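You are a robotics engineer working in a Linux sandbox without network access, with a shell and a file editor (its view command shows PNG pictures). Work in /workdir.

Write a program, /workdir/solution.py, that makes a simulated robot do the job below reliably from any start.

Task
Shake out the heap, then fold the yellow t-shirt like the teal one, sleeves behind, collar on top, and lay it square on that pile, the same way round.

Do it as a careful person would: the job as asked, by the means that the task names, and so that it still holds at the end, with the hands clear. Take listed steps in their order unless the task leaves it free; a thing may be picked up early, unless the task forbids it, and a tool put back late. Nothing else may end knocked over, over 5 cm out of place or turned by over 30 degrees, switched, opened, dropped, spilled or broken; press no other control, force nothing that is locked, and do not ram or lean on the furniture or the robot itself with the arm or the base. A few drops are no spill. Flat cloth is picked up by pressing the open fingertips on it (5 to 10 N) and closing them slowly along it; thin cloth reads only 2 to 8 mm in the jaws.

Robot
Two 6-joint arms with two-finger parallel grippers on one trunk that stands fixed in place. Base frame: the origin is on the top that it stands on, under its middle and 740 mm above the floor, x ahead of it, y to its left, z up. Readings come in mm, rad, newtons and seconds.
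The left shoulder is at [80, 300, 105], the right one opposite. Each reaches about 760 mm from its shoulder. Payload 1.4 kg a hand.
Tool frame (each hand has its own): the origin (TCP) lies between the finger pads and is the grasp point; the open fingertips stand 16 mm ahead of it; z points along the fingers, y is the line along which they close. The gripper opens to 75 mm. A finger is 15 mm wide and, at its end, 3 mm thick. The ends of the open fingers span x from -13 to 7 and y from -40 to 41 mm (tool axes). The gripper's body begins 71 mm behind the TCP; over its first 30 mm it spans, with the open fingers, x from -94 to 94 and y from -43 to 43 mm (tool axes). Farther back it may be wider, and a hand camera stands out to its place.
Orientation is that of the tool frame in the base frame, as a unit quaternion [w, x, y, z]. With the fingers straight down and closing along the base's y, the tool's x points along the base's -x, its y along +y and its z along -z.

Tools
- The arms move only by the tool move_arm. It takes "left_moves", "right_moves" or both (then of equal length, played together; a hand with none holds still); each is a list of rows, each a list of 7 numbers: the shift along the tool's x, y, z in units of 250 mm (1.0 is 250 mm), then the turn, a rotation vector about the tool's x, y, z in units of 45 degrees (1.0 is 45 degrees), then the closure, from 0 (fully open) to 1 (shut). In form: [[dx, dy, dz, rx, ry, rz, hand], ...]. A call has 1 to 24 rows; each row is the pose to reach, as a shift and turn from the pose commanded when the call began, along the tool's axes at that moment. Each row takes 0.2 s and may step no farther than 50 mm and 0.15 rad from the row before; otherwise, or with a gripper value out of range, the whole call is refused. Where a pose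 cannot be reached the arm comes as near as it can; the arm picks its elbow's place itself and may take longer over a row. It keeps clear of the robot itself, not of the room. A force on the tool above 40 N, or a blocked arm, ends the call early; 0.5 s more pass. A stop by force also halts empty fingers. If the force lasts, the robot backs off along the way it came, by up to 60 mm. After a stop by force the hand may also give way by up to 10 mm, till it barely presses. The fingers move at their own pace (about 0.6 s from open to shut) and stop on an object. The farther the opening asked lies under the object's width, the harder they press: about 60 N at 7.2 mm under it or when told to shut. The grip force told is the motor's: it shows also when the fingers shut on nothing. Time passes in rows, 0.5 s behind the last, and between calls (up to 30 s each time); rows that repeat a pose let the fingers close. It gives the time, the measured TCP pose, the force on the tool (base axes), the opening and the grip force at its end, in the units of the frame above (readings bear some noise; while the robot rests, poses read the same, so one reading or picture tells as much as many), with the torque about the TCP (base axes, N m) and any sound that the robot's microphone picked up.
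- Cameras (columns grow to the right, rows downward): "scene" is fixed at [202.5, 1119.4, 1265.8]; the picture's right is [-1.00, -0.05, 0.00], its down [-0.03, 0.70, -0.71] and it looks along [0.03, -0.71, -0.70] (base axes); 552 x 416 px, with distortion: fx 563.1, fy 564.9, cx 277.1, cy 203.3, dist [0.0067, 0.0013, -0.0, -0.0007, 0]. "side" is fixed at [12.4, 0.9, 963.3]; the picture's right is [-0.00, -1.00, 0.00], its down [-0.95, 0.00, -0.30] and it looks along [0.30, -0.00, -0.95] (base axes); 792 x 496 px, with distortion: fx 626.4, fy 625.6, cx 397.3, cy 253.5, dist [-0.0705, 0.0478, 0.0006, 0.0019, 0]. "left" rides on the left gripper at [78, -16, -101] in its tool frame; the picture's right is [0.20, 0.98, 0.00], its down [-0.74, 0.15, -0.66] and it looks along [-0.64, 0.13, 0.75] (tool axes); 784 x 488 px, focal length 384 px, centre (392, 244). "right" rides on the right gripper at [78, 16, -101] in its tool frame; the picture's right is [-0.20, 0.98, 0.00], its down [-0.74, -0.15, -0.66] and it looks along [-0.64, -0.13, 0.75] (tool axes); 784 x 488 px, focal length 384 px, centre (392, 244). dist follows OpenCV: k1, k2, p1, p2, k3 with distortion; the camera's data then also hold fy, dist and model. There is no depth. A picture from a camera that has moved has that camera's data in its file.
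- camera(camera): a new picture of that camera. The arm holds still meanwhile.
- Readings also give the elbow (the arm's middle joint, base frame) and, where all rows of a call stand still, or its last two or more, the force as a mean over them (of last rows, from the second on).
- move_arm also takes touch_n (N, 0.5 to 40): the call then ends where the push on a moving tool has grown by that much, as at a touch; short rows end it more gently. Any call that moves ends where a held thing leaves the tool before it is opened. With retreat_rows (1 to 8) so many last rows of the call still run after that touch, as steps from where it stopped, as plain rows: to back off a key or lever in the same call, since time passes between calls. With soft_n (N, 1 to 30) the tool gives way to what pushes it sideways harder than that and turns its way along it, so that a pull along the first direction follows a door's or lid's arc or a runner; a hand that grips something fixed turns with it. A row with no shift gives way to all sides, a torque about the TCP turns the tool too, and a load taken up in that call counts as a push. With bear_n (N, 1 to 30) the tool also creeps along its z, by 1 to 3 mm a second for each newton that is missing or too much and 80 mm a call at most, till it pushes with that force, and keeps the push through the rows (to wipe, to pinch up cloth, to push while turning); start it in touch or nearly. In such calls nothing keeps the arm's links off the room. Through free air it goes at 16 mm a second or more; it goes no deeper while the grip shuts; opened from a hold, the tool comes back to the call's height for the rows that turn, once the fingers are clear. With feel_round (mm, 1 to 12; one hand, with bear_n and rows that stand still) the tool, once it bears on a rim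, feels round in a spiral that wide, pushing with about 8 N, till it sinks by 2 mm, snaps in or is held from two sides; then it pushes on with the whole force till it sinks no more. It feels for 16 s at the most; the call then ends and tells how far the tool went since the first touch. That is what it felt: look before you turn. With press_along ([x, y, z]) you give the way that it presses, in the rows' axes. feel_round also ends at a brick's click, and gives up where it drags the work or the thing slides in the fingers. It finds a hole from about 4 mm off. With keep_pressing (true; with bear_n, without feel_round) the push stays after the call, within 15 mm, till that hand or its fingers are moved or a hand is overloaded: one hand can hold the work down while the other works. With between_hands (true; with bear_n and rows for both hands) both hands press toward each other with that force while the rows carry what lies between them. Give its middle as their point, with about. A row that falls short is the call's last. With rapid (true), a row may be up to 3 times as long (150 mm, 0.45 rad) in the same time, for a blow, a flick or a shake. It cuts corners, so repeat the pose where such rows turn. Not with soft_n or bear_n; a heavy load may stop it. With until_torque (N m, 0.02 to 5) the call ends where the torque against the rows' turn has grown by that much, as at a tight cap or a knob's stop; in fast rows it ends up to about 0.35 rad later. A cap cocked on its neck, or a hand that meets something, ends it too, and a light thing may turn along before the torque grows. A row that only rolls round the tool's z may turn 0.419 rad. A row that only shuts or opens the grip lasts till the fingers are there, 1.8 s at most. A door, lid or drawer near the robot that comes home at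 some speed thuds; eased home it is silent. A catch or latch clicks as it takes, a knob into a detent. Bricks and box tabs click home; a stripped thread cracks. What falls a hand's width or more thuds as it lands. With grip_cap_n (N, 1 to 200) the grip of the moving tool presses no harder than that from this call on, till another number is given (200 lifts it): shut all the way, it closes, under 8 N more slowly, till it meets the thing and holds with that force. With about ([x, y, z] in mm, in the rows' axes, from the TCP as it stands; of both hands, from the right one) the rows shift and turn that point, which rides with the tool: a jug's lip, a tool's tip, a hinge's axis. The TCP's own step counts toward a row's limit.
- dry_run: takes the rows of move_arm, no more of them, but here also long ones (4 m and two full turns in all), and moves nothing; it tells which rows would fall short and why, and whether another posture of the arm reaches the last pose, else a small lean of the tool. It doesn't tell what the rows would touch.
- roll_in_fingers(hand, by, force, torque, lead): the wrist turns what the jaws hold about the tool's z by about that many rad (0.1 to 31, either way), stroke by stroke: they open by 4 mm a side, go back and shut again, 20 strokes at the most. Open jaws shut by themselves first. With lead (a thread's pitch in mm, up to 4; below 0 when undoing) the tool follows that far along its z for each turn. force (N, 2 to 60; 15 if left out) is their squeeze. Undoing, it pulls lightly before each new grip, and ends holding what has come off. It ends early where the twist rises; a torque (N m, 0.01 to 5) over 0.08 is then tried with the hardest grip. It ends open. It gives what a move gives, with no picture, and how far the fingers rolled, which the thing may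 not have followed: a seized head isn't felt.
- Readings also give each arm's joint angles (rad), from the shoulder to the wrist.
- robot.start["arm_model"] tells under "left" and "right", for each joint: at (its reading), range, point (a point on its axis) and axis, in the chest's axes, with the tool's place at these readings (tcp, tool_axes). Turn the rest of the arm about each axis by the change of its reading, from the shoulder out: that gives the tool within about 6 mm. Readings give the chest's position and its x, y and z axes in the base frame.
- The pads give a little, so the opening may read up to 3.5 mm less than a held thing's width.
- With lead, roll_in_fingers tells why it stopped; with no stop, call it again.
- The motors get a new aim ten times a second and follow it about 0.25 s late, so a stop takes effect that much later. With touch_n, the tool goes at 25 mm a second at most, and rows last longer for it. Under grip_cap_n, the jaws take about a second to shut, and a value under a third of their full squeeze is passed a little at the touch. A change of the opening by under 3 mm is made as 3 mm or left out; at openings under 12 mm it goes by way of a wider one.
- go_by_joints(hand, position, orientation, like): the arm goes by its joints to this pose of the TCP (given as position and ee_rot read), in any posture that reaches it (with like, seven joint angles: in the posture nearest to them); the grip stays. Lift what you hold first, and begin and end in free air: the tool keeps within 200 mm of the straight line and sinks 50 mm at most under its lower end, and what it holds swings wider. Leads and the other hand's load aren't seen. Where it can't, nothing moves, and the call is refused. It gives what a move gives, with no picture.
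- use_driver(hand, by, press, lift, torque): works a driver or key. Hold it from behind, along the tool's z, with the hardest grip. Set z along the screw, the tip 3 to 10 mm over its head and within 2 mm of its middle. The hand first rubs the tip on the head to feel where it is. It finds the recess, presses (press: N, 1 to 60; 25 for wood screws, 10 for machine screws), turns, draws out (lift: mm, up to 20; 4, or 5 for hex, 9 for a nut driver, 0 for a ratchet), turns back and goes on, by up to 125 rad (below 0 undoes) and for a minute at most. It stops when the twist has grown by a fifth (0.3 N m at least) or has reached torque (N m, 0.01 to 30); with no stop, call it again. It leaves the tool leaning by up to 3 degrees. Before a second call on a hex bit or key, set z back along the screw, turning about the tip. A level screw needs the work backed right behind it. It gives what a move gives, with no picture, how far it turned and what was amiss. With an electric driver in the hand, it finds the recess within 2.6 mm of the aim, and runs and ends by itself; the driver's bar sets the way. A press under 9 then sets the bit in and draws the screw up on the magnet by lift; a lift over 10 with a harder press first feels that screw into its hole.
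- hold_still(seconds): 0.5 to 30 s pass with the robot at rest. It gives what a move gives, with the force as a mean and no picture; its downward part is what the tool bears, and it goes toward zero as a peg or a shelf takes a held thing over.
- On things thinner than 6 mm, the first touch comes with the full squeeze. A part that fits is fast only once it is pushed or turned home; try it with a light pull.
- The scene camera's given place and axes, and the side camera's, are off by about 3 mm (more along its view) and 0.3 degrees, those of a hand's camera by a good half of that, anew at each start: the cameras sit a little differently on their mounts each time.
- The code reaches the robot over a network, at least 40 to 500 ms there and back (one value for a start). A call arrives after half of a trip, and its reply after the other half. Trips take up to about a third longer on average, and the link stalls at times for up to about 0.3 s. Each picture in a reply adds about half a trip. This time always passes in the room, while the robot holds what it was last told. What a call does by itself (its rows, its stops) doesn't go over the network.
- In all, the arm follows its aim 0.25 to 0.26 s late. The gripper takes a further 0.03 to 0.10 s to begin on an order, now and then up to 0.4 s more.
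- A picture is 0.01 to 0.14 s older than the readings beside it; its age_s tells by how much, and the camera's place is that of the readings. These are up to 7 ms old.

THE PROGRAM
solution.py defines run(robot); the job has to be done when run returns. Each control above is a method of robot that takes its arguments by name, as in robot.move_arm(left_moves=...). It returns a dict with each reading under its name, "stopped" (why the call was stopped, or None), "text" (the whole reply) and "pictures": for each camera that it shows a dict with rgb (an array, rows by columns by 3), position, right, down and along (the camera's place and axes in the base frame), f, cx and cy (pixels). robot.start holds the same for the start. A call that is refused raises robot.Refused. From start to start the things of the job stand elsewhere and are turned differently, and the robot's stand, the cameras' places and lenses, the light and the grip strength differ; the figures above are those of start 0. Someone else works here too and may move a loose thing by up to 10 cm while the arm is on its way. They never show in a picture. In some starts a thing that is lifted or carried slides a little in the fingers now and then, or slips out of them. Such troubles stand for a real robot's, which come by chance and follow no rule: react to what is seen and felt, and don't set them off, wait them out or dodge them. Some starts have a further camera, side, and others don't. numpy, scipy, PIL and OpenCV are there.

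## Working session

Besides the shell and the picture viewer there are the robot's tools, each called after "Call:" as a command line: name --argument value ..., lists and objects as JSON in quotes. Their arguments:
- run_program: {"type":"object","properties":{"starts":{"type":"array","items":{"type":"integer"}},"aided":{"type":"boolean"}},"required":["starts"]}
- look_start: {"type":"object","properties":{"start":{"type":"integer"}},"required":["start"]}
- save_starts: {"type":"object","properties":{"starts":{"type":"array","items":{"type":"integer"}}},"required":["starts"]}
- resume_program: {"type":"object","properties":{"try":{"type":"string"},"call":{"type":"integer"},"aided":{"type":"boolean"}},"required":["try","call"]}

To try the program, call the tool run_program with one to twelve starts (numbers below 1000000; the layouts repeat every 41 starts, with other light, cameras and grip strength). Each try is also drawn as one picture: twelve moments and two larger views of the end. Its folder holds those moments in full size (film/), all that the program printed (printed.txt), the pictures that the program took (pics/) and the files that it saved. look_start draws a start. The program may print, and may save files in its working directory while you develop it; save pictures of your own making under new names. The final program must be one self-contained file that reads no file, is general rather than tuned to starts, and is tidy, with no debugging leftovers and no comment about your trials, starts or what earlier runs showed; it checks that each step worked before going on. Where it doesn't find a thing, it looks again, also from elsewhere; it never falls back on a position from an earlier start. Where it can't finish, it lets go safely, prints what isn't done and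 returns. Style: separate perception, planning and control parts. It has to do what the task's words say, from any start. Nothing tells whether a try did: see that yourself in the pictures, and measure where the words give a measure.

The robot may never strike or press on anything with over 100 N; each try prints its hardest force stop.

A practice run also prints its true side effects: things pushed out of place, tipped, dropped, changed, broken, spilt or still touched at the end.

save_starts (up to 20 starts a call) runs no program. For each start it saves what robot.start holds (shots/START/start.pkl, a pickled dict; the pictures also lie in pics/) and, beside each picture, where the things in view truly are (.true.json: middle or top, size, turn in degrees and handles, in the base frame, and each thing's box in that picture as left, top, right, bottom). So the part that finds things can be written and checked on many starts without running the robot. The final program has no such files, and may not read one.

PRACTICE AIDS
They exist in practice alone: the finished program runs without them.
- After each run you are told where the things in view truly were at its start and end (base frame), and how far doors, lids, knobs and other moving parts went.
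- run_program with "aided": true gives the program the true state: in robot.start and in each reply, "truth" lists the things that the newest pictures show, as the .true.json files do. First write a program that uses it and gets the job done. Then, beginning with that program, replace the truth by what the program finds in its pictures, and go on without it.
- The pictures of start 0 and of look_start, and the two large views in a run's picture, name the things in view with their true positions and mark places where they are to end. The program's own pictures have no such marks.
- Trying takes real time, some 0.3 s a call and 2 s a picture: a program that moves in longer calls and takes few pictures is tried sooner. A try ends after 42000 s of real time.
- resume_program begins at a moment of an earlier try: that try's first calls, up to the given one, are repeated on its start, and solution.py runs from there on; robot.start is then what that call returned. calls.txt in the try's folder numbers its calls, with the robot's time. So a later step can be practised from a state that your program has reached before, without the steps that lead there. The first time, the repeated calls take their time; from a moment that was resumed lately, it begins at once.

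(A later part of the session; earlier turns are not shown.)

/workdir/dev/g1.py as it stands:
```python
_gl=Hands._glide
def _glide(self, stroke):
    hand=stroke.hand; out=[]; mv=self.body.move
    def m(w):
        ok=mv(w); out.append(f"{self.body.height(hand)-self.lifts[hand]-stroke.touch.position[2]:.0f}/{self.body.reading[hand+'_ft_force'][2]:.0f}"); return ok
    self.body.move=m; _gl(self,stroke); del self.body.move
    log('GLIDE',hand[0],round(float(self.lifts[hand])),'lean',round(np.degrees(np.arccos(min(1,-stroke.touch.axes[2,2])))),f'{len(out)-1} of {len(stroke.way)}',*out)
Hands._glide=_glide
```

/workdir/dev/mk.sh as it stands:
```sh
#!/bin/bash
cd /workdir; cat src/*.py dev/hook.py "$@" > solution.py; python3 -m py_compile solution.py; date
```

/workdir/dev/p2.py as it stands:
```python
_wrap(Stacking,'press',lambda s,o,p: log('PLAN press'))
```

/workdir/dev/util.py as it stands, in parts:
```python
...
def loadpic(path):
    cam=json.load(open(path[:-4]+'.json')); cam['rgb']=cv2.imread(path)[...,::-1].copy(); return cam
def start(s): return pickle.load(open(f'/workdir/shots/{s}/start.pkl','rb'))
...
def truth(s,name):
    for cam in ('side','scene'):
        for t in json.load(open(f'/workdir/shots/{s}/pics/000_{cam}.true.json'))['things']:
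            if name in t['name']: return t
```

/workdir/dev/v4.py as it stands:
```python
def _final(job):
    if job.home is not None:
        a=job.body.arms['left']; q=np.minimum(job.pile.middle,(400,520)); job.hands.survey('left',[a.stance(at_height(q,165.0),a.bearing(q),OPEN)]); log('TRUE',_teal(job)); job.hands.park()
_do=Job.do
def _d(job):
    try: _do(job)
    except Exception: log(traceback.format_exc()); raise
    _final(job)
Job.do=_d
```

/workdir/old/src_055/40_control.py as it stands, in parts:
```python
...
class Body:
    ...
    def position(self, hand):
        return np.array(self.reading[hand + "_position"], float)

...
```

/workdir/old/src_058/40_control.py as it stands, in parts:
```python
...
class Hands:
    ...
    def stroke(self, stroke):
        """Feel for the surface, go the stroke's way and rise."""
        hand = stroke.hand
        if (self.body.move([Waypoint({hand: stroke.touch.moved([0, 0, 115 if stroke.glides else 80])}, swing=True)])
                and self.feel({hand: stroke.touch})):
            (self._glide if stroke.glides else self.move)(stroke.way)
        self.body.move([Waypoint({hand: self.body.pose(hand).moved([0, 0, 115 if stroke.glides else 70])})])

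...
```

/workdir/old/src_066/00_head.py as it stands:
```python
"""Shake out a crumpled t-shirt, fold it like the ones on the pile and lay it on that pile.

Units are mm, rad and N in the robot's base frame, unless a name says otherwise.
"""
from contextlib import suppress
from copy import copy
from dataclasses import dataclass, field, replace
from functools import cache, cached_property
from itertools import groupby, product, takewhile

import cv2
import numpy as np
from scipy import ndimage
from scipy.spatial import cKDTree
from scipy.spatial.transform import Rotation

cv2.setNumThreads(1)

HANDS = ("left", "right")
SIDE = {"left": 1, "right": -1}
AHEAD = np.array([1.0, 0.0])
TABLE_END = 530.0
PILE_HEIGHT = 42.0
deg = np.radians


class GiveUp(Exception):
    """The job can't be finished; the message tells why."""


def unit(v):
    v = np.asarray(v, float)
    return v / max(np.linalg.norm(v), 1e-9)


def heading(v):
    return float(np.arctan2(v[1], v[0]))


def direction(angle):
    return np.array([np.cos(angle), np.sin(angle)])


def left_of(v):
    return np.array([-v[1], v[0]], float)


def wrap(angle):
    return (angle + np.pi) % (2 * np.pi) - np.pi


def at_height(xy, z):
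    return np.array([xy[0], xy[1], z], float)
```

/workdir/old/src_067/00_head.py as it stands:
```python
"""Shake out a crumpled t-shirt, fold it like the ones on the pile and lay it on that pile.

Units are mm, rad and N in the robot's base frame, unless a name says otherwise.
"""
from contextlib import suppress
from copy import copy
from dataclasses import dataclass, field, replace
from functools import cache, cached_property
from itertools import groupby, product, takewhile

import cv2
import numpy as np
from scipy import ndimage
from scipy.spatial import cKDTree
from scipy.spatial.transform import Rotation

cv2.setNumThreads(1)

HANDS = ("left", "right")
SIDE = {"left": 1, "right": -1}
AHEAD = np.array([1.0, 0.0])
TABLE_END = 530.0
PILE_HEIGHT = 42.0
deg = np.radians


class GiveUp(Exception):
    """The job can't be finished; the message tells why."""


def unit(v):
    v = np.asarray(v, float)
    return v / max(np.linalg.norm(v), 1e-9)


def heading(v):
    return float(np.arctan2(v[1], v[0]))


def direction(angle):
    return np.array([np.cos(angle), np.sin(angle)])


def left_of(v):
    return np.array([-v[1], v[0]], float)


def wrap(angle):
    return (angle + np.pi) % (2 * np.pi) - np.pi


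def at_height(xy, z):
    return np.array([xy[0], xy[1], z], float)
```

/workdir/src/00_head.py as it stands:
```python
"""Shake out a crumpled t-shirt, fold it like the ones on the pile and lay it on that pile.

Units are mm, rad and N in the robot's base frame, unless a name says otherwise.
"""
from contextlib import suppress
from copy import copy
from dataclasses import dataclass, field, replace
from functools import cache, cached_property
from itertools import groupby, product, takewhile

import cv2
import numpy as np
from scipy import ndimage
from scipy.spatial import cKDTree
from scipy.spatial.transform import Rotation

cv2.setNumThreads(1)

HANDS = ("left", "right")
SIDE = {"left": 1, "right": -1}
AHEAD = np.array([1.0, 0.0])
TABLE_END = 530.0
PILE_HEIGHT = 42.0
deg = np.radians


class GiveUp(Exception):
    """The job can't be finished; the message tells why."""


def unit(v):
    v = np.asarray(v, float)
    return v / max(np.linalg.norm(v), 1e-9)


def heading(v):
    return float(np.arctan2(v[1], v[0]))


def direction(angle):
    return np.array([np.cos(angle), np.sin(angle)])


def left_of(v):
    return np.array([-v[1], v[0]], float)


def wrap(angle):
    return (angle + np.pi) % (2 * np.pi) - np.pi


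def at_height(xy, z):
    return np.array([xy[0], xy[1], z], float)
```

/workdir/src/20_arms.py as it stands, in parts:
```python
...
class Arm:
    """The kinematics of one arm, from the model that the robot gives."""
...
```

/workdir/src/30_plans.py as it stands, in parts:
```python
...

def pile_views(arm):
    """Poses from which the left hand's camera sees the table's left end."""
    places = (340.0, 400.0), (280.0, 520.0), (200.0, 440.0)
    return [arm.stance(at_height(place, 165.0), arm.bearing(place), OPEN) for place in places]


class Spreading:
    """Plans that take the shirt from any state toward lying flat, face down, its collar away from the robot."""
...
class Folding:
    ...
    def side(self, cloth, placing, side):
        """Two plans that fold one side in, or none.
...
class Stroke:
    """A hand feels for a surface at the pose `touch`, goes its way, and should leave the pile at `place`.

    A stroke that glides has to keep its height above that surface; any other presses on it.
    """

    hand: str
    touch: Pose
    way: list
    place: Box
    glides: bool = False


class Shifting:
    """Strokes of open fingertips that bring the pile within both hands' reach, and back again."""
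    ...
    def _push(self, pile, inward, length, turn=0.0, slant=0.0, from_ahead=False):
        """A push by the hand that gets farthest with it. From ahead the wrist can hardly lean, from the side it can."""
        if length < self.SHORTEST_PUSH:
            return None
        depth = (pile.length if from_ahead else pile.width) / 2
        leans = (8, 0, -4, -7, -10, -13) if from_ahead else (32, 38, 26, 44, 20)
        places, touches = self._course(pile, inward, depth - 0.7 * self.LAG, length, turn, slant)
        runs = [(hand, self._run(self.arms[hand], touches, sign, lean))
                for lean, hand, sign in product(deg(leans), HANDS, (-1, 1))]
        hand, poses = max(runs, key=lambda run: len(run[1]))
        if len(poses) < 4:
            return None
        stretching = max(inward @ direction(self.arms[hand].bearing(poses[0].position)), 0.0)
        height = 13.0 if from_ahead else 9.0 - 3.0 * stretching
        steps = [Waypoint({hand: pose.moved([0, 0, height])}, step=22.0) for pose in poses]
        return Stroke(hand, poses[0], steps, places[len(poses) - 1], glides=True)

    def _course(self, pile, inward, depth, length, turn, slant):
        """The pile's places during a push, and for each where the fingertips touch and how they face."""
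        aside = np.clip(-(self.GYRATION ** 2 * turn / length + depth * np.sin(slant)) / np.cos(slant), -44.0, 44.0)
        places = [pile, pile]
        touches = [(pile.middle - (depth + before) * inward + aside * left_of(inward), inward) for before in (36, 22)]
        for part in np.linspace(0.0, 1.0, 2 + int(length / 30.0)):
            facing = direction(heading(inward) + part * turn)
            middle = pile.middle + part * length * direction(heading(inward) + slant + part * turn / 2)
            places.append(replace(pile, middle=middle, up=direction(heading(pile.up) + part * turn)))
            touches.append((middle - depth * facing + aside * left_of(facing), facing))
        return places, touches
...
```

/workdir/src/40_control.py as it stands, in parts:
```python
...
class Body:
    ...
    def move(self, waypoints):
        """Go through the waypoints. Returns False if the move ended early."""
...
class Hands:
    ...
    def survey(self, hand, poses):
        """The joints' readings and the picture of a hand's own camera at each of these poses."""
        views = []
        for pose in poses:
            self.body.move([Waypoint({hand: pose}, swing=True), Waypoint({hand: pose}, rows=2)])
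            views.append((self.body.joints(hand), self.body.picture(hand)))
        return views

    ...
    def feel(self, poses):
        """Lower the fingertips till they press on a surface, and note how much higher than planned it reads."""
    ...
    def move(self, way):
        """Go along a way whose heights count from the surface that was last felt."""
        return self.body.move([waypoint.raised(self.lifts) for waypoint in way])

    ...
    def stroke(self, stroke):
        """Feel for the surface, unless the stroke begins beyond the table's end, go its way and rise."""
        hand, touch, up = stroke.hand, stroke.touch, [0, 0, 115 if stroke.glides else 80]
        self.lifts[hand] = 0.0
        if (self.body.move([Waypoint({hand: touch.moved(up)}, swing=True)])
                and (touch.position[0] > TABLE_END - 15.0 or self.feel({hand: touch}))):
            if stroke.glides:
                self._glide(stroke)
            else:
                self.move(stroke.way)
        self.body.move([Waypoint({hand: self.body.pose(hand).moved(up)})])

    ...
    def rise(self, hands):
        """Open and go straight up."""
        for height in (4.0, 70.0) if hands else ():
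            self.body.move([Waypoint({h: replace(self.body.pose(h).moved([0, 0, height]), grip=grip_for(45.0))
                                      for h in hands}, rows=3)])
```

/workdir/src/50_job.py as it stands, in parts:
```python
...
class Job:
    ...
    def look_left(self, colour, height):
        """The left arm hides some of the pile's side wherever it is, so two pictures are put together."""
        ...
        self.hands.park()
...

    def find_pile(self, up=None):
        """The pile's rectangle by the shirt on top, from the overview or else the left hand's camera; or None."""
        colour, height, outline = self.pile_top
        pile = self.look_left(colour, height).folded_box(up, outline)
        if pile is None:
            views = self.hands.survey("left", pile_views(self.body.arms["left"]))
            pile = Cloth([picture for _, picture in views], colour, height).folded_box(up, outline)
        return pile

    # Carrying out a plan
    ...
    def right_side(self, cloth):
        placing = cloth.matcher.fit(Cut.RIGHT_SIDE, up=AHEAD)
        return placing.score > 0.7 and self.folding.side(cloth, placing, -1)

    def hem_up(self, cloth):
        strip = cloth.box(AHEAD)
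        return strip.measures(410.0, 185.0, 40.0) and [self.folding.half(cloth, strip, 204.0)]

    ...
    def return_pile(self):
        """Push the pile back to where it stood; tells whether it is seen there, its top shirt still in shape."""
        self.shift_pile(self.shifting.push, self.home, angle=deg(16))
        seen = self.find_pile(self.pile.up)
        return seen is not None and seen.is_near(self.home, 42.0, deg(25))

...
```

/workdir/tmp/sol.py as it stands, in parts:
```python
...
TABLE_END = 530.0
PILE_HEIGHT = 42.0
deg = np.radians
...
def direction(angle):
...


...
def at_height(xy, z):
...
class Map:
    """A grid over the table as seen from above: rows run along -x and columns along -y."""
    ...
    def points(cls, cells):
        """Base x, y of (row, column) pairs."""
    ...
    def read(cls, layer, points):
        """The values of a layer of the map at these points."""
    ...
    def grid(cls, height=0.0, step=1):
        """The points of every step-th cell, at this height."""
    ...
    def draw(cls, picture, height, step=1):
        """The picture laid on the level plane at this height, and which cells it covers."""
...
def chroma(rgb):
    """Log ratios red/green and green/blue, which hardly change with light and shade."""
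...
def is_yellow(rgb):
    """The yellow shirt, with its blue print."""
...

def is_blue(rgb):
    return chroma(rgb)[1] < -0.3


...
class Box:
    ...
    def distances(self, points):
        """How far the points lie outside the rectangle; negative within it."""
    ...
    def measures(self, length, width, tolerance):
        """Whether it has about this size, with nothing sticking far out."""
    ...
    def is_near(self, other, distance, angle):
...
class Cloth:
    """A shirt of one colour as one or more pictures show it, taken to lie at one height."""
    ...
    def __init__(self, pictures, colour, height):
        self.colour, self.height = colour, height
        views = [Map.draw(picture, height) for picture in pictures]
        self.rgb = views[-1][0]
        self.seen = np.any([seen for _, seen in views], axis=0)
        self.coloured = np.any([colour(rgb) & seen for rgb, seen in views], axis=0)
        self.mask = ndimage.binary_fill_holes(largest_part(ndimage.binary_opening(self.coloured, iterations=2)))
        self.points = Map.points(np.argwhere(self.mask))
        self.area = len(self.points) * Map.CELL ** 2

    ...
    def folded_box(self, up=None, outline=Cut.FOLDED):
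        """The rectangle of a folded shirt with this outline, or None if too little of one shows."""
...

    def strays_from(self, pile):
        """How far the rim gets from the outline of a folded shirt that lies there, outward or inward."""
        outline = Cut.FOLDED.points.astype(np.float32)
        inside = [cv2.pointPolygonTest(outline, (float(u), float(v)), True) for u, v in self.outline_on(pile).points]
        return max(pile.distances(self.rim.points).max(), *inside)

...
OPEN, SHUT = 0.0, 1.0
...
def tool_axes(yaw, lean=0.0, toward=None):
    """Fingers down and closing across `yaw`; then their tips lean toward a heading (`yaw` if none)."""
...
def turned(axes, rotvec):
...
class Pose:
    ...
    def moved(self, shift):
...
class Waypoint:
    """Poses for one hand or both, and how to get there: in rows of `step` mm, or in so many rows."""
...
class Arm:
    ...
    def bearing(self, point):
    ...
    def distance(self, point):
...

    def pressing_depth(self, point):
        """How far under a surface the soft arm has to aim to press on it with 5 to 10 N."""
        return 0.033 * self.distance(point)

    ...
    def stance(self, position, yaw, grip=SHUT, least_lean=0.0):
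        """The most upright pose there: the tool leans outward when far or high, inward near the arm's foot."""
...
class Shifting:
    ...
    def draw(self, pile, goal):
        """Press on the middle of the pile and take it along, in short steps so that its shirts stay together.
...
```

```bash
cd /workdir && python3 - <<'E'
import glob,re,numpy as np
S=[];R=[]
for d in sorted(glob.glob('runs/06[0-6]*')):
    try: L=open(d+'/log.txt').read().split('\n')
    except: continue
    for i,l in enumerate(L):
        if l.startswith('box'):
            m=re.search(r'L (\d+) W (\d+) over (\d+)',l); v=list(map(int,m.groups()))
            if v[0]>330: S.append(v)
        if l.startswith('fit RIGHT'):
            m=re.findall(r'-?\d+\.?\d*',l); R.append(list(map(float,m)))
S=np.array(S);R=np.array(R)
print(len(S),np.percentile(S,[0,2,10,50,90,98,100],axis=0))
print(len(R),np.percentile(R,[0,2,10,50,90,98,100],axis=0))
E
python3 - <<'E'
import pickle,glob,sys
sys.path.insert(0,'/workdir')
exec(open('/workdir/old/src_067/00_head.py').read()+open('/workdir/old/src_067/20_arms.py').read())
s=pickle.load(open(sorted(glob.glob('/workdir/shots/*/start.pkl'))[0],'rb'))
a=Arm(s['arm_model']['left'],np.array(s['chest position'])); print(a.foot,a.points)
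E
```

```text
39 [[414.   161.     1.  ]
 [414.76 167.08   1.  ]
 [416.   171.8    2.  ]
 [423.   177.     2.  ]
 [430.   182.2    4.  ]
 [434.   187.64   4.  ]
 [434.   196.     4.  ]]
37 [[  0.83   121.9    -10.6     -5.    ]
 [  0.8444 122.764   -8.224   -3.56  ]
 [  0.876  124.8     -6.24    -2.    ]
 [  0.9    132.8      1.4      0.    ]
 [  0.96   137.94     7.9      2.    ]
 [  0.9828 139.548   15.692    3.    ]
 [  0.99   142.5     22.1      3.    ]]
[ 60.  300.1] [[ 60.  300.1  64. ]
 [ 80.  299.9 104.9]
 [190.6 299.  344.6]
 [442.3 296.9 361.6]
 [480.  296.6 286.6]
 [439.7 296.7 252.3]]
```

```bash
cd /workdir && python3 - <<'E'
def sub(path, old, new):
    s=open(path).read(); assert s.count(old)==1,(path,old,s.count(old)); open(path,'w').write(s.replace(old,new))
sub('src/10_vision.py','''def is_blue(rgb):''','''def is_red(rgb):
    red, yellow = chroma(rgb)
    return (red > 0.5) & (red - yellow > 0.55)


def is_blue(rgb):''')
sub('src/15_shirt.py','''        self.colour, self.height = colour, height
''','''        self.pictures, self.colour, self.height = pictures, colour, height
''')
sub('src/15_shirt.py','''    def strays_from(self, pile):''','''    def reach_behind(self, pile):
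        """How far the cloth sticks out behind that pile's closed end."""
        near = self.points[pile.distances(self.points) < 100.0]
        return np.max((pile.middle - near) @ pile.up - pile.length / 2, initial=0.0)

    def strays_from(self, pile):''')
sub('src/20_arms.py','''    def pressing_depth(self, point):''','''    def swung(self, pose, bearing):
        """The pose in which the arm, its posture unchanged, has swung round its foot to that bearing."""
        place = at_height(self.foot + self.distance(pose.position) * direction(bearing), pose.position[2])
        return Pose(place, turned(pose.axes, [0, 0, bearing - self.bearing(pose.position)]), pose.grip)

    def pressing_depth(self, point):''')
sub('src/30_plans.py','''def pile_views(arm):
    """Poses from which the left hand's camera sees the table's left end."""
    places = (340.0, 400.0), (280.0, 520.0), (200.0, 440.0)
    return [arm.stance(at_height(place, 165.0), arm.bearing(place), OPEN) for place in places]
''','''def pile_views():
    """Poses from which the left hand's camera sees, part by part, the left half of the table."""
    return [Pose(np.array([x, y, z]), tool_axes(deg(yaw), deg(40), deg(toward)))
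            for x, y, z, yaw, toward in ((356.0, 248.0, 340.0, 90, -10), (296.0, 342.0, 280.0, 110, -20),
                                         (320.0, 450.0, 340.0, 130, 0), (163.0, 582.0, 340.0, -30, 100))]
''')
sub('src/30_plans.py','''    """A hand feels for a surface at the pose `touch`, goes its way, and should leave the pile at `place`.

    A stroke that glides has to keep its height above that surface; any other presses on it.
    """

    hand: str
    touch: Pose
    way: list
    place: Box
    glides: bool = False
''','''    """A hand feels for a surface at the pose `touch`, goes its way, and should leave the pile at `place`.

    A stroke that glides has to keep its height above that surface; any other presses on it.
    Where the way begins elsewhere, the hand gets there by `approach`.
    """

    hand: str
    touch: Pose
    way: list
    place: Box
    glides: bool = False
    approach: list = field(default_factory=list)
''')
sub('src/30_plans.py','''        depth = (pile.length if from_ahead else pile.width) / 2
''','''        depth = pile.length / 2 + pile.overhang if from_ahead else pile.width / 2
''')
sub('src/30_plans.py','''        stretching = max(inward @ direction(self.arms[hand].bearing(poses[0].position)), 0.0)
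        height = 13.0 if from_ahead else 9.0 - 3.0 * stretching
        steps = [Waypoint({hand: pose.moved([0, 0, height])}, step=22.0) for pose in poses]
        return Stroke(hand, poses[0], steps, places[len(poses) - 1], glides=True)
''','''        stretching = max(inward @ direction(self.arms[hand].bearing(poses[0].position)), 0.0)
        run_up, height = (13.0, 7.0) if from_ahead else (9.0 - 3.0 * stretching,) * 2
        steps = [Waypoint({hand: pose.moved([0, 0, run_up if count < 2 else height])}, step=22.0)
                 for count, pose in enumerate(poses)]
        stroke = Stroke(hand, poses[0], steps, places[len(poses) - 1], glides=True)
        return self._feeling_aside(stroke, pile) if from_ahead else stroke

    def _feeling_aside(self, stroke, pile):
        """Ahead of the pile the table may have ended, so it is felt to one side, with the arm in the same posture."""
        hand, arm = stroke.hand, self.arms[stroke.hand]
        touch = max((arm.swung(stroke.touch, bearing) for bearing in deg([35, -35])),
                    key=lambda pose: pile.distances(pose.position[:2]))
        approach = [Waypoint({hand: pose.moved([0, 0, 115])}, swing=True) for pose in (touch, stroke.touch)]
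        return replace(stroke, touch=touch, approach=approach)
''')
sub('src/40_control.py','''        """Feel for the surface, unless the stroke begins beyond the table's end, go its way and rise."""
        hand, touch, up = stroke.hand, stroke.touch, [0, 0, 115 if stroke.glides else 80]
        self.lifts[hand] = 0.0
        if (self.body.move([Waypoint({hand: touch.moved(up)}, swing=True)])
                and (touch.position[0] > TABLE_END - 15.0 or self.feel({hand: touch}))):
''','''        """Feel for the surface, go the stroke's way and rise."""
        hand, touch, up = stroke.hand, stroke.touch, [0, 0, 115 if stroke.glides else 80]
        if (self.body.move([Waypoint({hand: touch.moved(up)}, swing=True)])
                and self.feel({hand: touch}) and self.move(stroke.approach)):
''')
sub('src/50_job.py','''    def find_pile(self, up=None):
        """The pile's rectangle by the shirt on top, from the overview or else the left hand's camera; or None."""
        colour, height, outline = self.pile_top
        pile = self.look_left(colour, height).folded_box(up, outline)
        if pile is None:
            views = self.hands.survey("left", pile_views(self.body.arms["left"]))
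            pile = Cloth([picture for _, picture in views], colour, height).folded_box(up, outline)
        return pile
''','''    def look_by_hand(self, colour, height):
        """The left hand's camera shows the pile's side where the overview doesn't."""
        return Cloth([picture for _, picture in self.hands.survey("left", pile_views())], colour, height)

    def find_pile(self, up=None):
        """The pile's rectangle by the shirt on top, with the overhang of the shirt at the bottom; or None."""
        colour, height, outline = self.pile_top
        for look in (self.look_left, self.look_by_hand):
            top = look(colour, height)
            pile = top.folded_box(up, outline)
            if pile is not None:
                return replace(pile, overhang=Cloth(top.pictures, is_red, PILE_HEIGHT / 2).reach_behind(pile))
        return None
''')
sub('src/50_job.py','''        return placing.score > 0.7 and self.folding.side(cloth, placing, -1)
''','''        in_place = abs(placing.origin[1] - Spreading.HEM_PLACE[1]) < 40
        return placing.score > 0.76 and in_place and self.folding.side(cloth, placing, -1)
''')
sub('src/50_job.py','strip.measures(410.0, 185.0, 40.0)','strip.measures(420.0, 182.0, 28.0)')
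sub('src/50_job.py','''        """Push the pile back to where it stood; tells whether it is seen there, its top shirt still in shape."""''','''        """Push the pile back to where it stood; tells whether it is seen there, still in shape."""''')
sub('src/50_job.py','''seen.is_near(self.home, 42.0, deg(25))''','''seen.is_near(self.home, 42.0, deg(25)) and seen.overhang < 30.0''')
E
cat src/*.py > tmp/sol.py; python3 -m py_compile tmp/sol.py; awk 'length>120' tmp/sol.py; cat dev/util.py | head -60; cat tmp/fin.py
```

```text
import numpy as np, cv2, pickle, json, glob
def project(cam, P):
    P=np.asarray(P,float)-np.asarray(cam['position'],float)
    z=P@np.asarray(cam['along'],float); x=P@np.asarray(cam['right'],float)/z; y=P@np.asarray(cam['down'],float)/z
    if 'dist' in cam:
        k1,k2,p1,p2,k3=cam['dist']; r2=x*x+y*y
        g=1+k1*r2+k2*r2*r2+k3*r2**3
        x,y=x*g+2*p1*x*y+p2*(r2+2*x*x), y*g+p1*(r2+2*y*y)+2*p2*x*y
    u=cam['f']*x+cam['cx']; v=cam.get('fy',cam['f'])*y+cam['cy']
    u=np.where(z>1,u,-1e4)
    return np.stack([u,v],-1)
def ortho(cam,z=0,xr=(-150,650),yr=(-600,850),res=1.0,grid=False):
    xs=np.arange(xr[1],xr[0],-res); ys=np.arange(yr[1],yr[0],-res)
    X,Y=np.meshgrid(xs,ys,indexing='ij')
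    uv=project(cam,np.stack([X,Y,np.full_like(X,z)],-1)).astype(np.float32)
    im=cv2.remap(cam['rgb'],uv[...,0],uv[...,1],cv2.INTER_CUBIC)
    if grid:
        im=im.copy()
        for x in range(-200,1000,100):
            r=int((xr[1]-x)/res)
            if 0<=r<im.shape[0]:
                im[r,::4]=(0,0,255); cv2.putText(im,str(x),(2,r),0,0.4,(255,0,0),1)
        for y in range(-1000,1000,100):
            c=int((yr[1]-y)/res)
            if 0<=c<im.shape[1]:
                im[::4,c]=(0,0,255); cv2.putText(im,str(y),(c,12),0,0.4,(255,0,0),1)
    return im
def loadpic(path):
    cam=json.load(open(path[:-4]+'.json')); cam['rgb']=cv2.imread(path)[...,::-1].copy(); return cam
def start(s): return pickle.load(open(f'/workdir/shots/{s}/start.pkl','rb'))
def save(name,im): cv2.imwrite(name,np.ascontiguousarray(im[...,::-1]))
def tile(ims,n):
    h=max(i.shape[0] for i in ims); w=max(i.shape[1] for i in ims)
    ims=[cv2.copyMakeBorder(i,0,h-i.shape[0]+2,0,w-i.shape[1]+2,0) for i in ims]
    while len(ims)%n: ims.append(np.zeros_like(ims[0]))
    return np.vstack([np.hstack(ims[i:i+n]) for i in range(0,len(ims),n)])
def truth(s,name):
    for cam in ('side','scene'):
        for t in json.load(open(f'/workdir/shots/{s}/pics/000_{cam}.true.json'))['things']:
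            if name in t['name']: return t
import sys,glob,cv2,numpy as np
ims=[]
for d in sorted(glob.glob('runs/'+sys.argv[1])):
    f=sorted(glob.glob(d+'/pics/*_left.png'))[-1]
    im=cv2.resize(cv2.imread(f),(490,305),interpolation=cv2.INTER_AREA)
    cv2.putText(im,d.split('start')[-1],(5,20),0,0.7,(0,0,255),2); ims.append(im)
while len(ims)%3: ims.append(ims[0]*0)
cv2.imwrite('tmp/a.png',np.vstack([np.hstack(ims[i:i+3]) for i in range(0,len(ims),3)]))
```

```bash
cd /workdir && cat > tmp/red1.py <<'E'
import sys; sys.path.insert(0,'/workdir/dev'); sys.path.insert(0,'/workdir/tmp')
from util import *
import sol, os
from multiprocessing import Pool
def one(f):
    s=pickle.load(open(f,'rb')); n=f.split('/')[-2]
    out=[]
    for cam in ('side','scene'):
        if cam not in s['pictures']: continue
        p=s['pictures'][cam]; rgb,seen=sol.Map.draw(p,21.0)
        g=sol.Map.grid(); t=truth(n,'teal'); c=np.array(t['centre'][:2])
        table=seen&(g[...,0]<520)&(g[...,0]>130)&(np.linalg.norm(g[...,:2]-c,axis=-1)>200)&(g[...,1]>-300)&(g[...,1]<700)
        m=sol.ndimage.binary_opening(sol.is_red(rgb)&table,iterations=2)
        r,y=sol.chroma(rgb); w=table&~sol.is_yellow(rgb)
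        out.append((int(m.sum()*2.25),round(float(np.percentile(r[w],50)),2),round(float(np.percentile((r-y)[w],99)),2)))
    return n,out
with Pool(8) as P: R=P.map(one,sorted(glob.glob('/workdir/shots/*/start.pkl')))
print(len(R)); print(sorted(R,key=lambda r:-r[1][0][0])[:5]); print(sorted(R,key=lambda r:-r[1][0][1])[:5]); print(sorted(R,key=lambda r:-r[1][0][2])[:5])
E
python3 tmp/red1.py
cat > tmp/red2.py <<'E'
import sys; sys.path.insert(0,'/workdir/dev'); sys.path.insert(0,'/workdir/tmp')
from util import *
import sol, os
from multiprocessing import Pool
def ld(f):
    p=loadpic(f)
    for k in ('position','right','down','along'): p[k]=np.array(p[k],float)
    return p
def one(d):
    F=sorted(glob.glob(d+'/pics/*_side.png'))[-22:]; out=[]
    for a,b in zip(F[::2],F[1::2]):
        P=[ld(a),ld(b)]
        for col,h in ((sol.is_teal,36),(sol.is_yellow,58)):
            c=sol.Cloth(P,col,h)
            if c.found and c.points.mean(0)[1]>100:
                pile=c.folded_box(-sol.AHEAD) or c.folded_box(sol.direction(-2.5))
                red=sol.Cloth(P,sol.is_red,21.0)
                if pile: out.append(('t' if h==36 else 'y')+f'{red.reach_behind(pile):.0f}/{red.area/100:.0f}')
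                break
    return d.split('/')[-1],' '.join(out)
with Pool(8) as P:
    for r in P.map(one,sorted(glob.glob('/workdir/runs/06[67]*'))+['/workdir/runs/065_start145']): print(*r)
E
python3 tmp/red2.py
```

```text
60
[('0', [(0, 0.22, 0.05), (0, 0.1, 0.03)]), ('1', [(0, 0.13, -0.02), (0, 0.19, 0.04)]), ('10', [(0, 0.19, 0.02), (0, 0.15, 0.02)]), ('1000', [(0, 0.18, 0.05), (0, 0.04, 0.07)]), ('1001', [(0, 0.19, 0.02), (0, 0.19, 0.01)])]
[('20', [(0, 0.23, 0.03), (0, 0.21, 0.04)]), ('38', [(0, 0.23, 0.0), (0, 0.21, 0.13)]), ('5', [(0, 0.23, 0.05), (0, 0.18, 0.01)]), ('9', [(0, 0.23, 0.05), (0, 0.16, 0.08)]), ('0', [(0, 0.22, 0.05), (0, 0.1, 0.03)])]
[('22', [(0, 0.15, 0.07), (0, 0.1, 0.06)]), ('25', [(0, 0.2, 0.07), (0, 0.1, 0.08)]), ('26', [(0, 0.18, 0.07), (0, 0.18, 0.02)]), ('37', [(0, 0.22, 0.07), (0, 0.17, 0.07)]), ('1003', [(0, 0.15, 0.06), (0, 0.13, 0.04)])]
066_start165 t0/3 t0/2 t0/0 t0/0 y0/0 y0/0 y0/0 y0/0 y0/2 y0/2 y0/2
066_start166 y0/0 y0/6 y0/7 y0/6 y0/7 y0/8 y0/11 y0/13 y0/13 y0/12 y0/13
066_start167 t0/0 t0/0 y0/0 y0/0 y0/10 y0/7 y0/10 y0/10 y0/18 y0/20 y0/17
066_start169 t0/4 t0/0 t0/0 y0/0 y0/0 y0/0 y0/0 y0/5
066_start170 t0/0 t0/0 y0/0 y0/0 y0/0 y0/0 y0/0 y0/3 y0/4
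066_start171 t0/2 t0/1 t0/0 t0/0 y0/0 y0/0 y0/4 y0/3 y0/12 y0/11 y0/11
066_start174 t0/7 t0/0 t0/0 y0/0 y0/0 y0/0 y0/6 y0/2 y0/13 y0/10 y0/9
066_start176 t0/7 t0/6 t0/0 t0/0 y0/0 y0/0 y0/0 y0/10 y0/10 y0/16 y0/16
066_start177 y0/0 y0/0 y0/6 y0/8 y0/9 y0/9 y0/19 y0/20 y0/19 y0/18 y0/17
066_start179 t0/0 t0/0 y0/0 y0/0 y0/2 y0/2 y0/5 y0/5 y0/9 y0/10 y0/11
066_start182 y0/0 y0/0 y0/0 y0/7 y0/6 y0/5 y0/18 y0/23 y0/24 y0/27 y0/27
066_start184 y0/0 y0/0 y0/1 y0/0 y0/0 y0/0 y0/0 y0/17 y0/21 y0/21 y0/21
067_start104982 t0/0 t0/0 t0/0 y0/0 y0/0 y0/0 y0/0 y0/0 y0/0 y0/0 y0/0
067_start13137 t0/0 y0/0 y0/0 y0/1 y0/0 y0/2 y0/2 y0/5 y0/14 y0/15 y0/15
067_start1651 t0/6 t0/7 t0/6 t0/0 t0/0 y0/0 y0/0 y0/2 y0/2 y0/2 y0/2
067_start209 t0/2 t0/2 t0/1 t0/0 t0/0 y0/0 y0/0 y0/0 y0/0 y0/2 y0/2
067_start209943 t0/7 t0/7 y0/3 y0/4 y0/1 y0/0 y0/0 y0/17 y0/25 y0/25 y0/25
067_start26259 t0/0 y0/0 y0/1 y0/0 y28/27 y28/26 y48/60 y45/71 y62/95 y60/85 y62/85
067_start3294 t0/0 y0/0 y0/0 y0/9 y0/9 y0/9 y0/12 y0/18 y0/22 y0/31 y0/31
067_start418 t0/0 t0/0 y0/0 y0/0 y0/3 y0/5 y0/1 y2/19 y0/19 y3/20 y3/29
067_start419865 t0/16 t0/15 t0/13 t0/0 t0/0 y0/0 y0/0 y0/0 y0/0 y0/0 y0/0
067_start52501 t0/21 t0/21 t0/2 t0/2 y0/2 y0/2 y0/6 y0/4 y0/10 y0/36 y0/36
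067_start6576 t0/8 t0/8 t0/8 t0/8 t0/0 t0/0 y0/0 y0/0 y0/1 y0/2 y0/2
067_start829 t0/0 t0/0 t0/0 t0/0 y0/0 y0/0 y0/0 y0/0
065_start145 
```

```bash
cd /workdir && dev/mk.sh dev/v4.py dev/g1.py dev/p2.py && EXEC="Job.spread=lambda s:None; Job.fold=lambda s:True; Box.distances=lambda s,p:-1+0*np.asarray(p)[...,0]; Job.find_pile=lambda s,*a: Box(np.array([397.,160]),-AHEAD,229,189); Cloth.lies_neatly_on=lambda s,p:True" python3 dev/fake.py 19 058_start123 124 | grep -v "^#" | head -20; cat dev/fake.py | head -70
```

```text
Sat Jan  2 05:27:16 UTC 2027
The yellow t-shirt lies folded on the pile.
LOOK
box mid [298.0, -50.0] up 0 L 216 W 177 over 3 [175, 175, 175, 176, 178]
LOOK
PLAN lay True {'left': ([198.0, 27.0], -102, 28), 'right': ([202.0, -127.0], 102, 28)}
feel True {'l': -15.1, 'r': -12.4}
pinch True [4, 4]
follow True [4, 4]
LOOK
TRUE [('red', [218.0, 528.0], 19), ('teal', [216.0, 532.0], 22)]
PLAN press
PLAN pat
LOOK
TRUE [('red', [218.0, 528.0], 19), ('teal', [216.0, 532.0], 22)]
RES True
BACK True mid [397.0, 160.0] up -180 L 229 W 189 over 0 mid [397.0, 160.0] up -180 L 229 W 189 over 0
TRUE [('red', [218.0, 528.0], 19), ('teal', [216.0, 532.0], 22)]

"""a kinematic stand-in for the robot, to catch plain errors before a run"""
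import sys,os,pickle,json,glob,copy,numpy as np
from scipy.spatial.transform import Rotation as Rot
class Fake:
    class Refused(Exception): pass
    def __init__(s,n,run=None,k=None):
        s.start=pickle.load(open(f'/workdir/shots/{n}/start.pkl','rb'))
        s.start['truth']=json.load(open(f'/workdir/shots/{n}/pics/000_side.true.json'))['things']
        s.st=copy.deepcopy(s.start); s.pics=dict(s.start['pictures'])
        if run:
            sys.path.insert(0,'/workdir/dev'); from view import shots,loadpic
            T=[x for x in shots(glob.glob(f'/workdir/runs/{run}')[0]) if x['n']==int(k)][0]; s.pics['side']=loadpic(T['f'])
            for t in s.start['truth']+s.st['truth']:
                if 'yellow' in t['name']: t.update(own_corners=T['own'],neck=T['neck'])
    def out(s):
        import solution as S
        for h in ('left','right'):
            q=s.st[h+'_ee_rot']; a=S.Arm(s.start['arm_model'][h],np.array(s.start['chest position']))
            s.st[h+'_joint angles']=np.insert(a.nearest(S.Pose(np.array(s.st[h+'_position']),Rot.from_quat([*q[1:],q[0]]).as_matrix()))[0],2,0).tolist()
        return dict(s.st,text='',stopped=None)
    def camera(s,camera): return dict(s.out(),pictures={camera:s.pics[camera]})
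    def dry_run(s,**kw): return dict(text='all rows are reached',stopped=None)
    def hold_still(s,seconds): s.st['time']+=seconds; return s.out()
    def go_by_joints(s,hand,position,orientation,like=None):
        s.st[hand+'_position']=list(position); s.st[hand+'_ee_rot']=list(orientation); s.st['time']+=2; return s.out()
    def move_arm(s,rapid=False,**kw):
        for h in ('left','right'):
            if h+'_moves' not in kw: continue
            m=np.array(kw[h+'_moves']); assert len(m)<=24
            q=s.st[h+'_ee_rot']; R=Rot.from_quat([*q[1:],q[0]]); k=3 if rapid else 1
            mm=np.r_[np.zeros((1,7)),m]
            assert np.linalg.norm(np.diff(mm[:,:3],axis=0),axis=1).max()*250<=50*k
            rr=Rot.from_rotvec(mm[:,3:6]*np.pi/4); assert (rr[:-1].inv()*rr[1:]).magnitude().max()<=0.15*k
            if np.linalg.norm(np.diff(mm[:,3:6],axis=0),axis=1).max()*np.pi/4>0.15*k: print('rotvec step',np.linalg.norm(np.diff(mm[:,3:6],axis=0),axis=1).max()*np.pi/4)
            s.st[h+'_position']=(np.array(s.st[h+'_position'])+R.apply(m[-1,:3]*250)).tolist()
            q=(R*rr[-1]).as_quat(); s.st[h+'_ee_rot']=[q[3],*q[:3]]; s.st[h+'_finger_gap']=round(max(75*(1-m[-1,6]),4),1); s.st[h+'_finger_force']=50.*(m[-1,6]>.95)
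        s.st['time']=round(s.st['time']+0.7+0.2*len(m),1)
        return s.out()
if __name__=='__main__':
    n=int(sys.argv[1]); d=f'/workdir/tmp/fake_start{n}'; os.makedirs(d,exist_ok=True); os.chdir(d)
    if os.path.exists('log.txt'): os.remove('log.txt')
    sys.path.insert(0,'/workdir'); import solution
    if os.environ.get('NOPRINT'): solution.Cloth.shows_print=lambda s: False
    if os.environ.get('STEPS'): solution.Job.SPREADING_STEPS=int(os.environ['STEPS'])
    solution.Calibration.true_arm=lambda c: c.model.corrected(np.radians([.5,-.5,1,5,-3,3]),np.array([2.,-3,1]))
    if os.environ.get('EXEC'): exec(os.environ['EXEC'],solution.__dict__)
    solution.run(Fake(n,*sys.argv[2:])); print(open('log.txt').read() if os.path.exists('log.txt') else '')
```

```bash
cd /workdir && EXEC="
def _do(job):
    job.calibrate(); job.home=Box(np.array([230.,500]),direction(deg(200)),229,189)
    for m in ((400,270),(360,420),(340,540)):
        job.pile=Box(np.array(m,float),-AHEAD,229,189)
        s=job.shifting.push(job.pile,job.home); log(s.touch.position,[w.poses['left'].position.round().tolist() for w in s.approach+s.way]); job.hands.stroke(s); job.hands.park()
    job.look_by_hand(is_teal,36.)
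Job.do=_do" python3 dev/fake.py 19 | cut -c1-250 | head -70
```

```text
The yellow t-shirt lies folded on the pile.
#1 t=2.5 real 0 move_arm n=9 | l [190, 540, 230] gap 75.0/0 F [-1, 1, 0] | r [190, -540, 230] gap 75.0/0 F [0, -1, 1]  
#2 t=4.5 real 0 go_by_joints n=0 | l [190, 540, 230] gap 75.0/0 F [-1, 1, 0]  
#3 t=6.5 real 0 go_by_joints n=0 | r [190, -540, 230] gap 75.0/0 F [0, -1, 1]  
#4 t=6.5 cam side open=0.2 top=111.0 own=[[254, -125, 1], [326, -116, 1], [382, -219, 1], [278, -44, 1]] neck=[417, -143, 5]
#5 t=10.0 real 0 move_arm n=14 | l [303, 204, 186] gap 50.0/0 F [-1, 1, 0]  
#6 t=12.5 real 0 move_arm n=9 | l [175, 73, 164] gap 37.5/0 F [-1, 1, 0]  
#7 t=12.5 cam left open=0.2 top=111.0 own=[[254, -125, 1], [326, -116, 1], [382, -219, 1], [278, -44, 1]] neck=[417, -143, 5]
#8 t=16.2 real 0 move_arm n=15 | l [165, -102, 164] gap 37.5/0 F [-1, 1, 0]  
#9 t=16.2 cam left open=0.2 top=111.0 own=[[254, -125, 1], [326, -116, 1], [382, -219, 1], [278, -44, 1]] neck=[417, -143, 5]
#10 t=18.7 real 0 move_arm n=9 | l [392, 115, 163] gap 37.5/0 F [-1, 1, 0]  
#11 t=18.7 cam left open=0.2 top=111.0 own=[[254, -125, 1], [326, -116, 1], [382, -219, 1], [278, -44, 1]] neck=[417, -143, 5]
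#12 t=22.4 real 0 move_arm n=15 | l [325, 183, 164] gap 37.5/0 F [-1, 1, 0]  
#13 t=24.5 real 0 move_arm n=7 | l [300, 203, 164] gap 37.5/0 F [-1, 1, 0]  
#14 t=24.5 cam left open=0.2 top=111.0 own=[[254, -125, 1], [326, -116, 1], [382, -219, 1], [278, -44, 1]] neck=[417, -143, 5]
#15 t=28.0 real 0 move_arm n=14 | l [271, 467, 218] gap 37.5/0 F [-1, 1, 0] | r [190, -540, 230] gap 75.0/0 F [0, -1, 1]  
#16 t=30.1 real 0 move_arm n=7 | l [160, 556, 245] gap 37.5/0 F [-1, 1, 0] | r [190, -540, 230] gap 75.0/0 F [0, -1, 1]  
#17 t=30.1 cam side open=0.2 top=111.0 own=[[254, -125, 1], [326, -116, 1], [382, -219, 1], [278, -44, 1]] neck=[417, -143, 5]
#18 t=33.6 real 0 move_arm n=14 | r [303, -204, 186] gap 50.0/0 F [0, -1, 1]  
#19 t=36.1 real 0 move_arm n=9 | r [175, -73, 164] gap 37.5/0 F [0, -1, 1]  
#20 t=36.1 cam right open=0.2 top=111.0 own=[[254, -125, 1], [326, -116, 1], [382, -219, 1], [278, -44, 1]] neck=[417, -143, 5]
#21 t=39.8 real 0 move_arm n=15 | r [165, 102, 164] gap 37.5/0 F [0, -1, 1]  
#22 t=39.8 cam right open=0.2 top=111.0 own=[[254, -125, 1], [326, -116, 1], [382, -219, 1], [278, -44, 1]] neck=[417, -143, 5]
#23 t=42.3 real 0 move_arm n=9 | r [392, 15, 163] gap 37.5/0 F [0, -1, 1]  
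#24 t=42.3 cam right open=0.2 top=111.0 own=[[254, -125, 1], [326, -116, 1], [382, -219, 1], [278, -44, 1]] neck=[417, -143, 5]
#25 t=45.8 real 0 move_arm n=14 | r [324, 34, 164] gap 37.5/0 F [0, -1, 1]  
#26 t=47.9 real 0 move_arm n=7 | r [300, 37, 164] gap 37.5/0 F [0, -1, 1]  
#27 t=47.9 cam right open=0.2 top=111.0 own=[[254, -125, 1], [326, -116, 1], [382, -219, 1], [278, -44, 1]] neck=[417, -143, 5]
STROKE push from (400, 270, 0) to ('l', 287, 270, 0) goal (230, 500, 20)
[461.3, 580.8, 16.5] [[461.0, 581.0, 132.0], [549.0, 270.0, 132.0], [549.0, 270.0, 30.0], [535.0, 270.0, 30.0], [513.0, 270.0, 24.0], [485.0, 270.0, 24.0], [457.0, 270.0, 24.0], [428.0, 270.0, 24.0], [400.0, 270.0, 24.0]]
#28 t=50.2 real 0 move_arm n=8 | l [445, 597, 138] gap 75.0/0 F [-1, 1, 0]  
#29 t=52.5 real 0 move_arm n=8 | l [445, 597, -2] gap 75.0/0 F [-1, 1, 0]  
feel True {'l': -21.2}
#30 t=55.4 real 0 move_arm n=11 | l [547, 273, 116] gap 75.0/0 F [-1, 1, 0]  
#31 t=57.1 real 0 move_arm n=5 | l [548, 273, 11] gap 75.0/0 F [-1, 1, 0]  
#32 t=58.0 real 0 move_arm n=1 | l [534, 272, 11] gap 75.0/0 F [-1, 1, 0]  
#33 t=59.1 real 0 move_arm n=2 | l [512, 272, 5] gap 75.0/0 F [-1, 1, 0]  
#34 t=60.2 real 0 move_arm n=2 | l [485, 272, 5] gap 75.0/0 F [-1, 1, 0]  
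#35 t=61.3 real 0 move_arm n=2 | l [457, 271, 5] gap 75.0/0 F [-1, 1, 0]  
#36 t=62.4 real 0 move_arm n=2 | l [429, 271, 6] gap 75.0/0 F [-1, 1, 0]  
#37 t=63.5 real 0 move_arm n=2 | l [401, 270, 6] gap 75.0/0 F [-1, 1, 0]  
#38 t=64.6 real 0 move_arm n=2 | l [429, 271, 10] gap 75.0/0 F [-1, 1, 0]  
GLIDE l -21 lean 4 7 of 7 13/-0 13/-0 7/-0 7/-0 7/-0 7/-0 7/-0 11/-0
#39 t=65.9 real 0 move_arm n=3 | l [428, 271, 125] gap 75.0/0 F [-1, 1, 0]  
#40 t=69.4 real 0 move_arm n=14 | l [279, 514, 205] gap 75.0/0 F [-1, 1, 0] | r [342, -445, 218] gap 37.5/0 F [0, -1, 1]  
#41 t=71.5 real 0 move_arm n=7 | l [160, 556, 245] gap 75.0/0 F [-1, 1, 0] | r [160, -550, 246] gap 37.5/0 F [0, -1, 1]  
STROKE push from (360, 420, 0) to ('l', 255, 420, 0) goal (230, 500, 20)
[441.6, 32.8, 16.0] [[442.0, 33.0, 131.0], [510.0, 420.0, 131.0], [510.0, 420.0, 29.0], [496.0, 420.0, 29.0], [474.0, 420.0, 23.0], [448.0, 420.0, 23.0], [422.0, 420.0, 23.0], [395.0, 420.0, 23.0], [369.0, 420.0, 23.0]]
#42 t=75.2 real 0 move_arm n=15 | l [472, 157, 156] gap 75.0/0 F [-1, 1, 0]  
#43 t=76.5 real 0 move_arm n=3 | l [435, 20, 138] gap 75.0/0 F [-1, 1, 0]  
#44 t=79.0 real 0 move_arm n=9 | l [443, 18, -3] gap 75.0/0 F [-1, 1, 0]  
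feel True {'l': -20.4}
#45 t=82.5 real 0 move_arm n=14 | l [502, 429, 114] gap 75.0/0 F [-1, 1, 0]  
#46 t=84.2 real 0 move_arm n=5 | l [504, 430, 10] gap 75.0/0 F [-1, 1, 0]  
#47 t=85.1 real 0 move_arm n=1 | l [490, 430, 11] gap 75.0/0 F [-1, 1, 0]  
#48 t=86.2 real 0 move_arm n=2 | l [468, 430, 5] gap 75.0/0 F [-1, 1, 0]  
#49 t=87.3 real 0 move_arm n=2 | l [442, 430, 5] gap 75.0/0 F [-1, 1, 0]  
#50 t=88.4 real 0 move_arm n=2 | l [416, 430, 5] gap 75.0/0 F [-1, 1, 0]  
#51 t=89.5 real 0 move_arm n=2 | l [390, 431, 5] gap 75.0/0 F [-1, 1, 0]  
#52 t=90.6 real 0 move_arm n=2 | l [363, 431, 6] gap 75.0/0 F [-1, 1, 0]  
#53 t=91.7 real 0 move_arm n=2 | l [391, 431, 9] gap 75.0/0 F [-1, 1, 0]  
GLIDE l -20 lean 0 7 of 7 13/-0 13/-0 7/-0 7/-0 7/-0 7/-0 7/-0 11/-0
#54 t=93.0 real 0 move_arm n=3 | l [390, 430, 125] gap 75.0/0 F [-1, 1, 0]  
#55 t=95.5 real 0 move_arm n=9 | l [160, 556, 245] gap 75.0/0 F [-1, 1, 0] | r [160, -550, 246] gap 37.5/0 F [0, -1, 1]  
STROKE push from (340, 540, 0) to ('l', 226, 540, 0) goal (230, 500, 20)
[463.5, 17.4, 16.0] [[464.0, 17.0, 131.0], [490.0, 540.0, 131.0], [490.0, 540.0, 29.0], [476.0, 540.0, 29.0], [454.0, 540.0, 23.0], [426.0, 540.0, 23.0], [397.0, 540.0, 23.0], [368.0, 540.0, 23.0], [340.0, 540.0, 23.0]]
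#56 t=99.2 real 0 move_arm n=15 | l [476, 298, 177] gap 75.0/0 F [-1, 1, 0]  
#57 t=101.5 real 0 move_arm n=8 | l [453, 4, 141] gap 75.0/0 F [-1, 1, 0]  
#58 t=104.8 real 0 move_arm n=13 | l [465, 3, -2] gap 75.0/0 F [-1, 1, 0]  
feel True {'l': -21.3}
```

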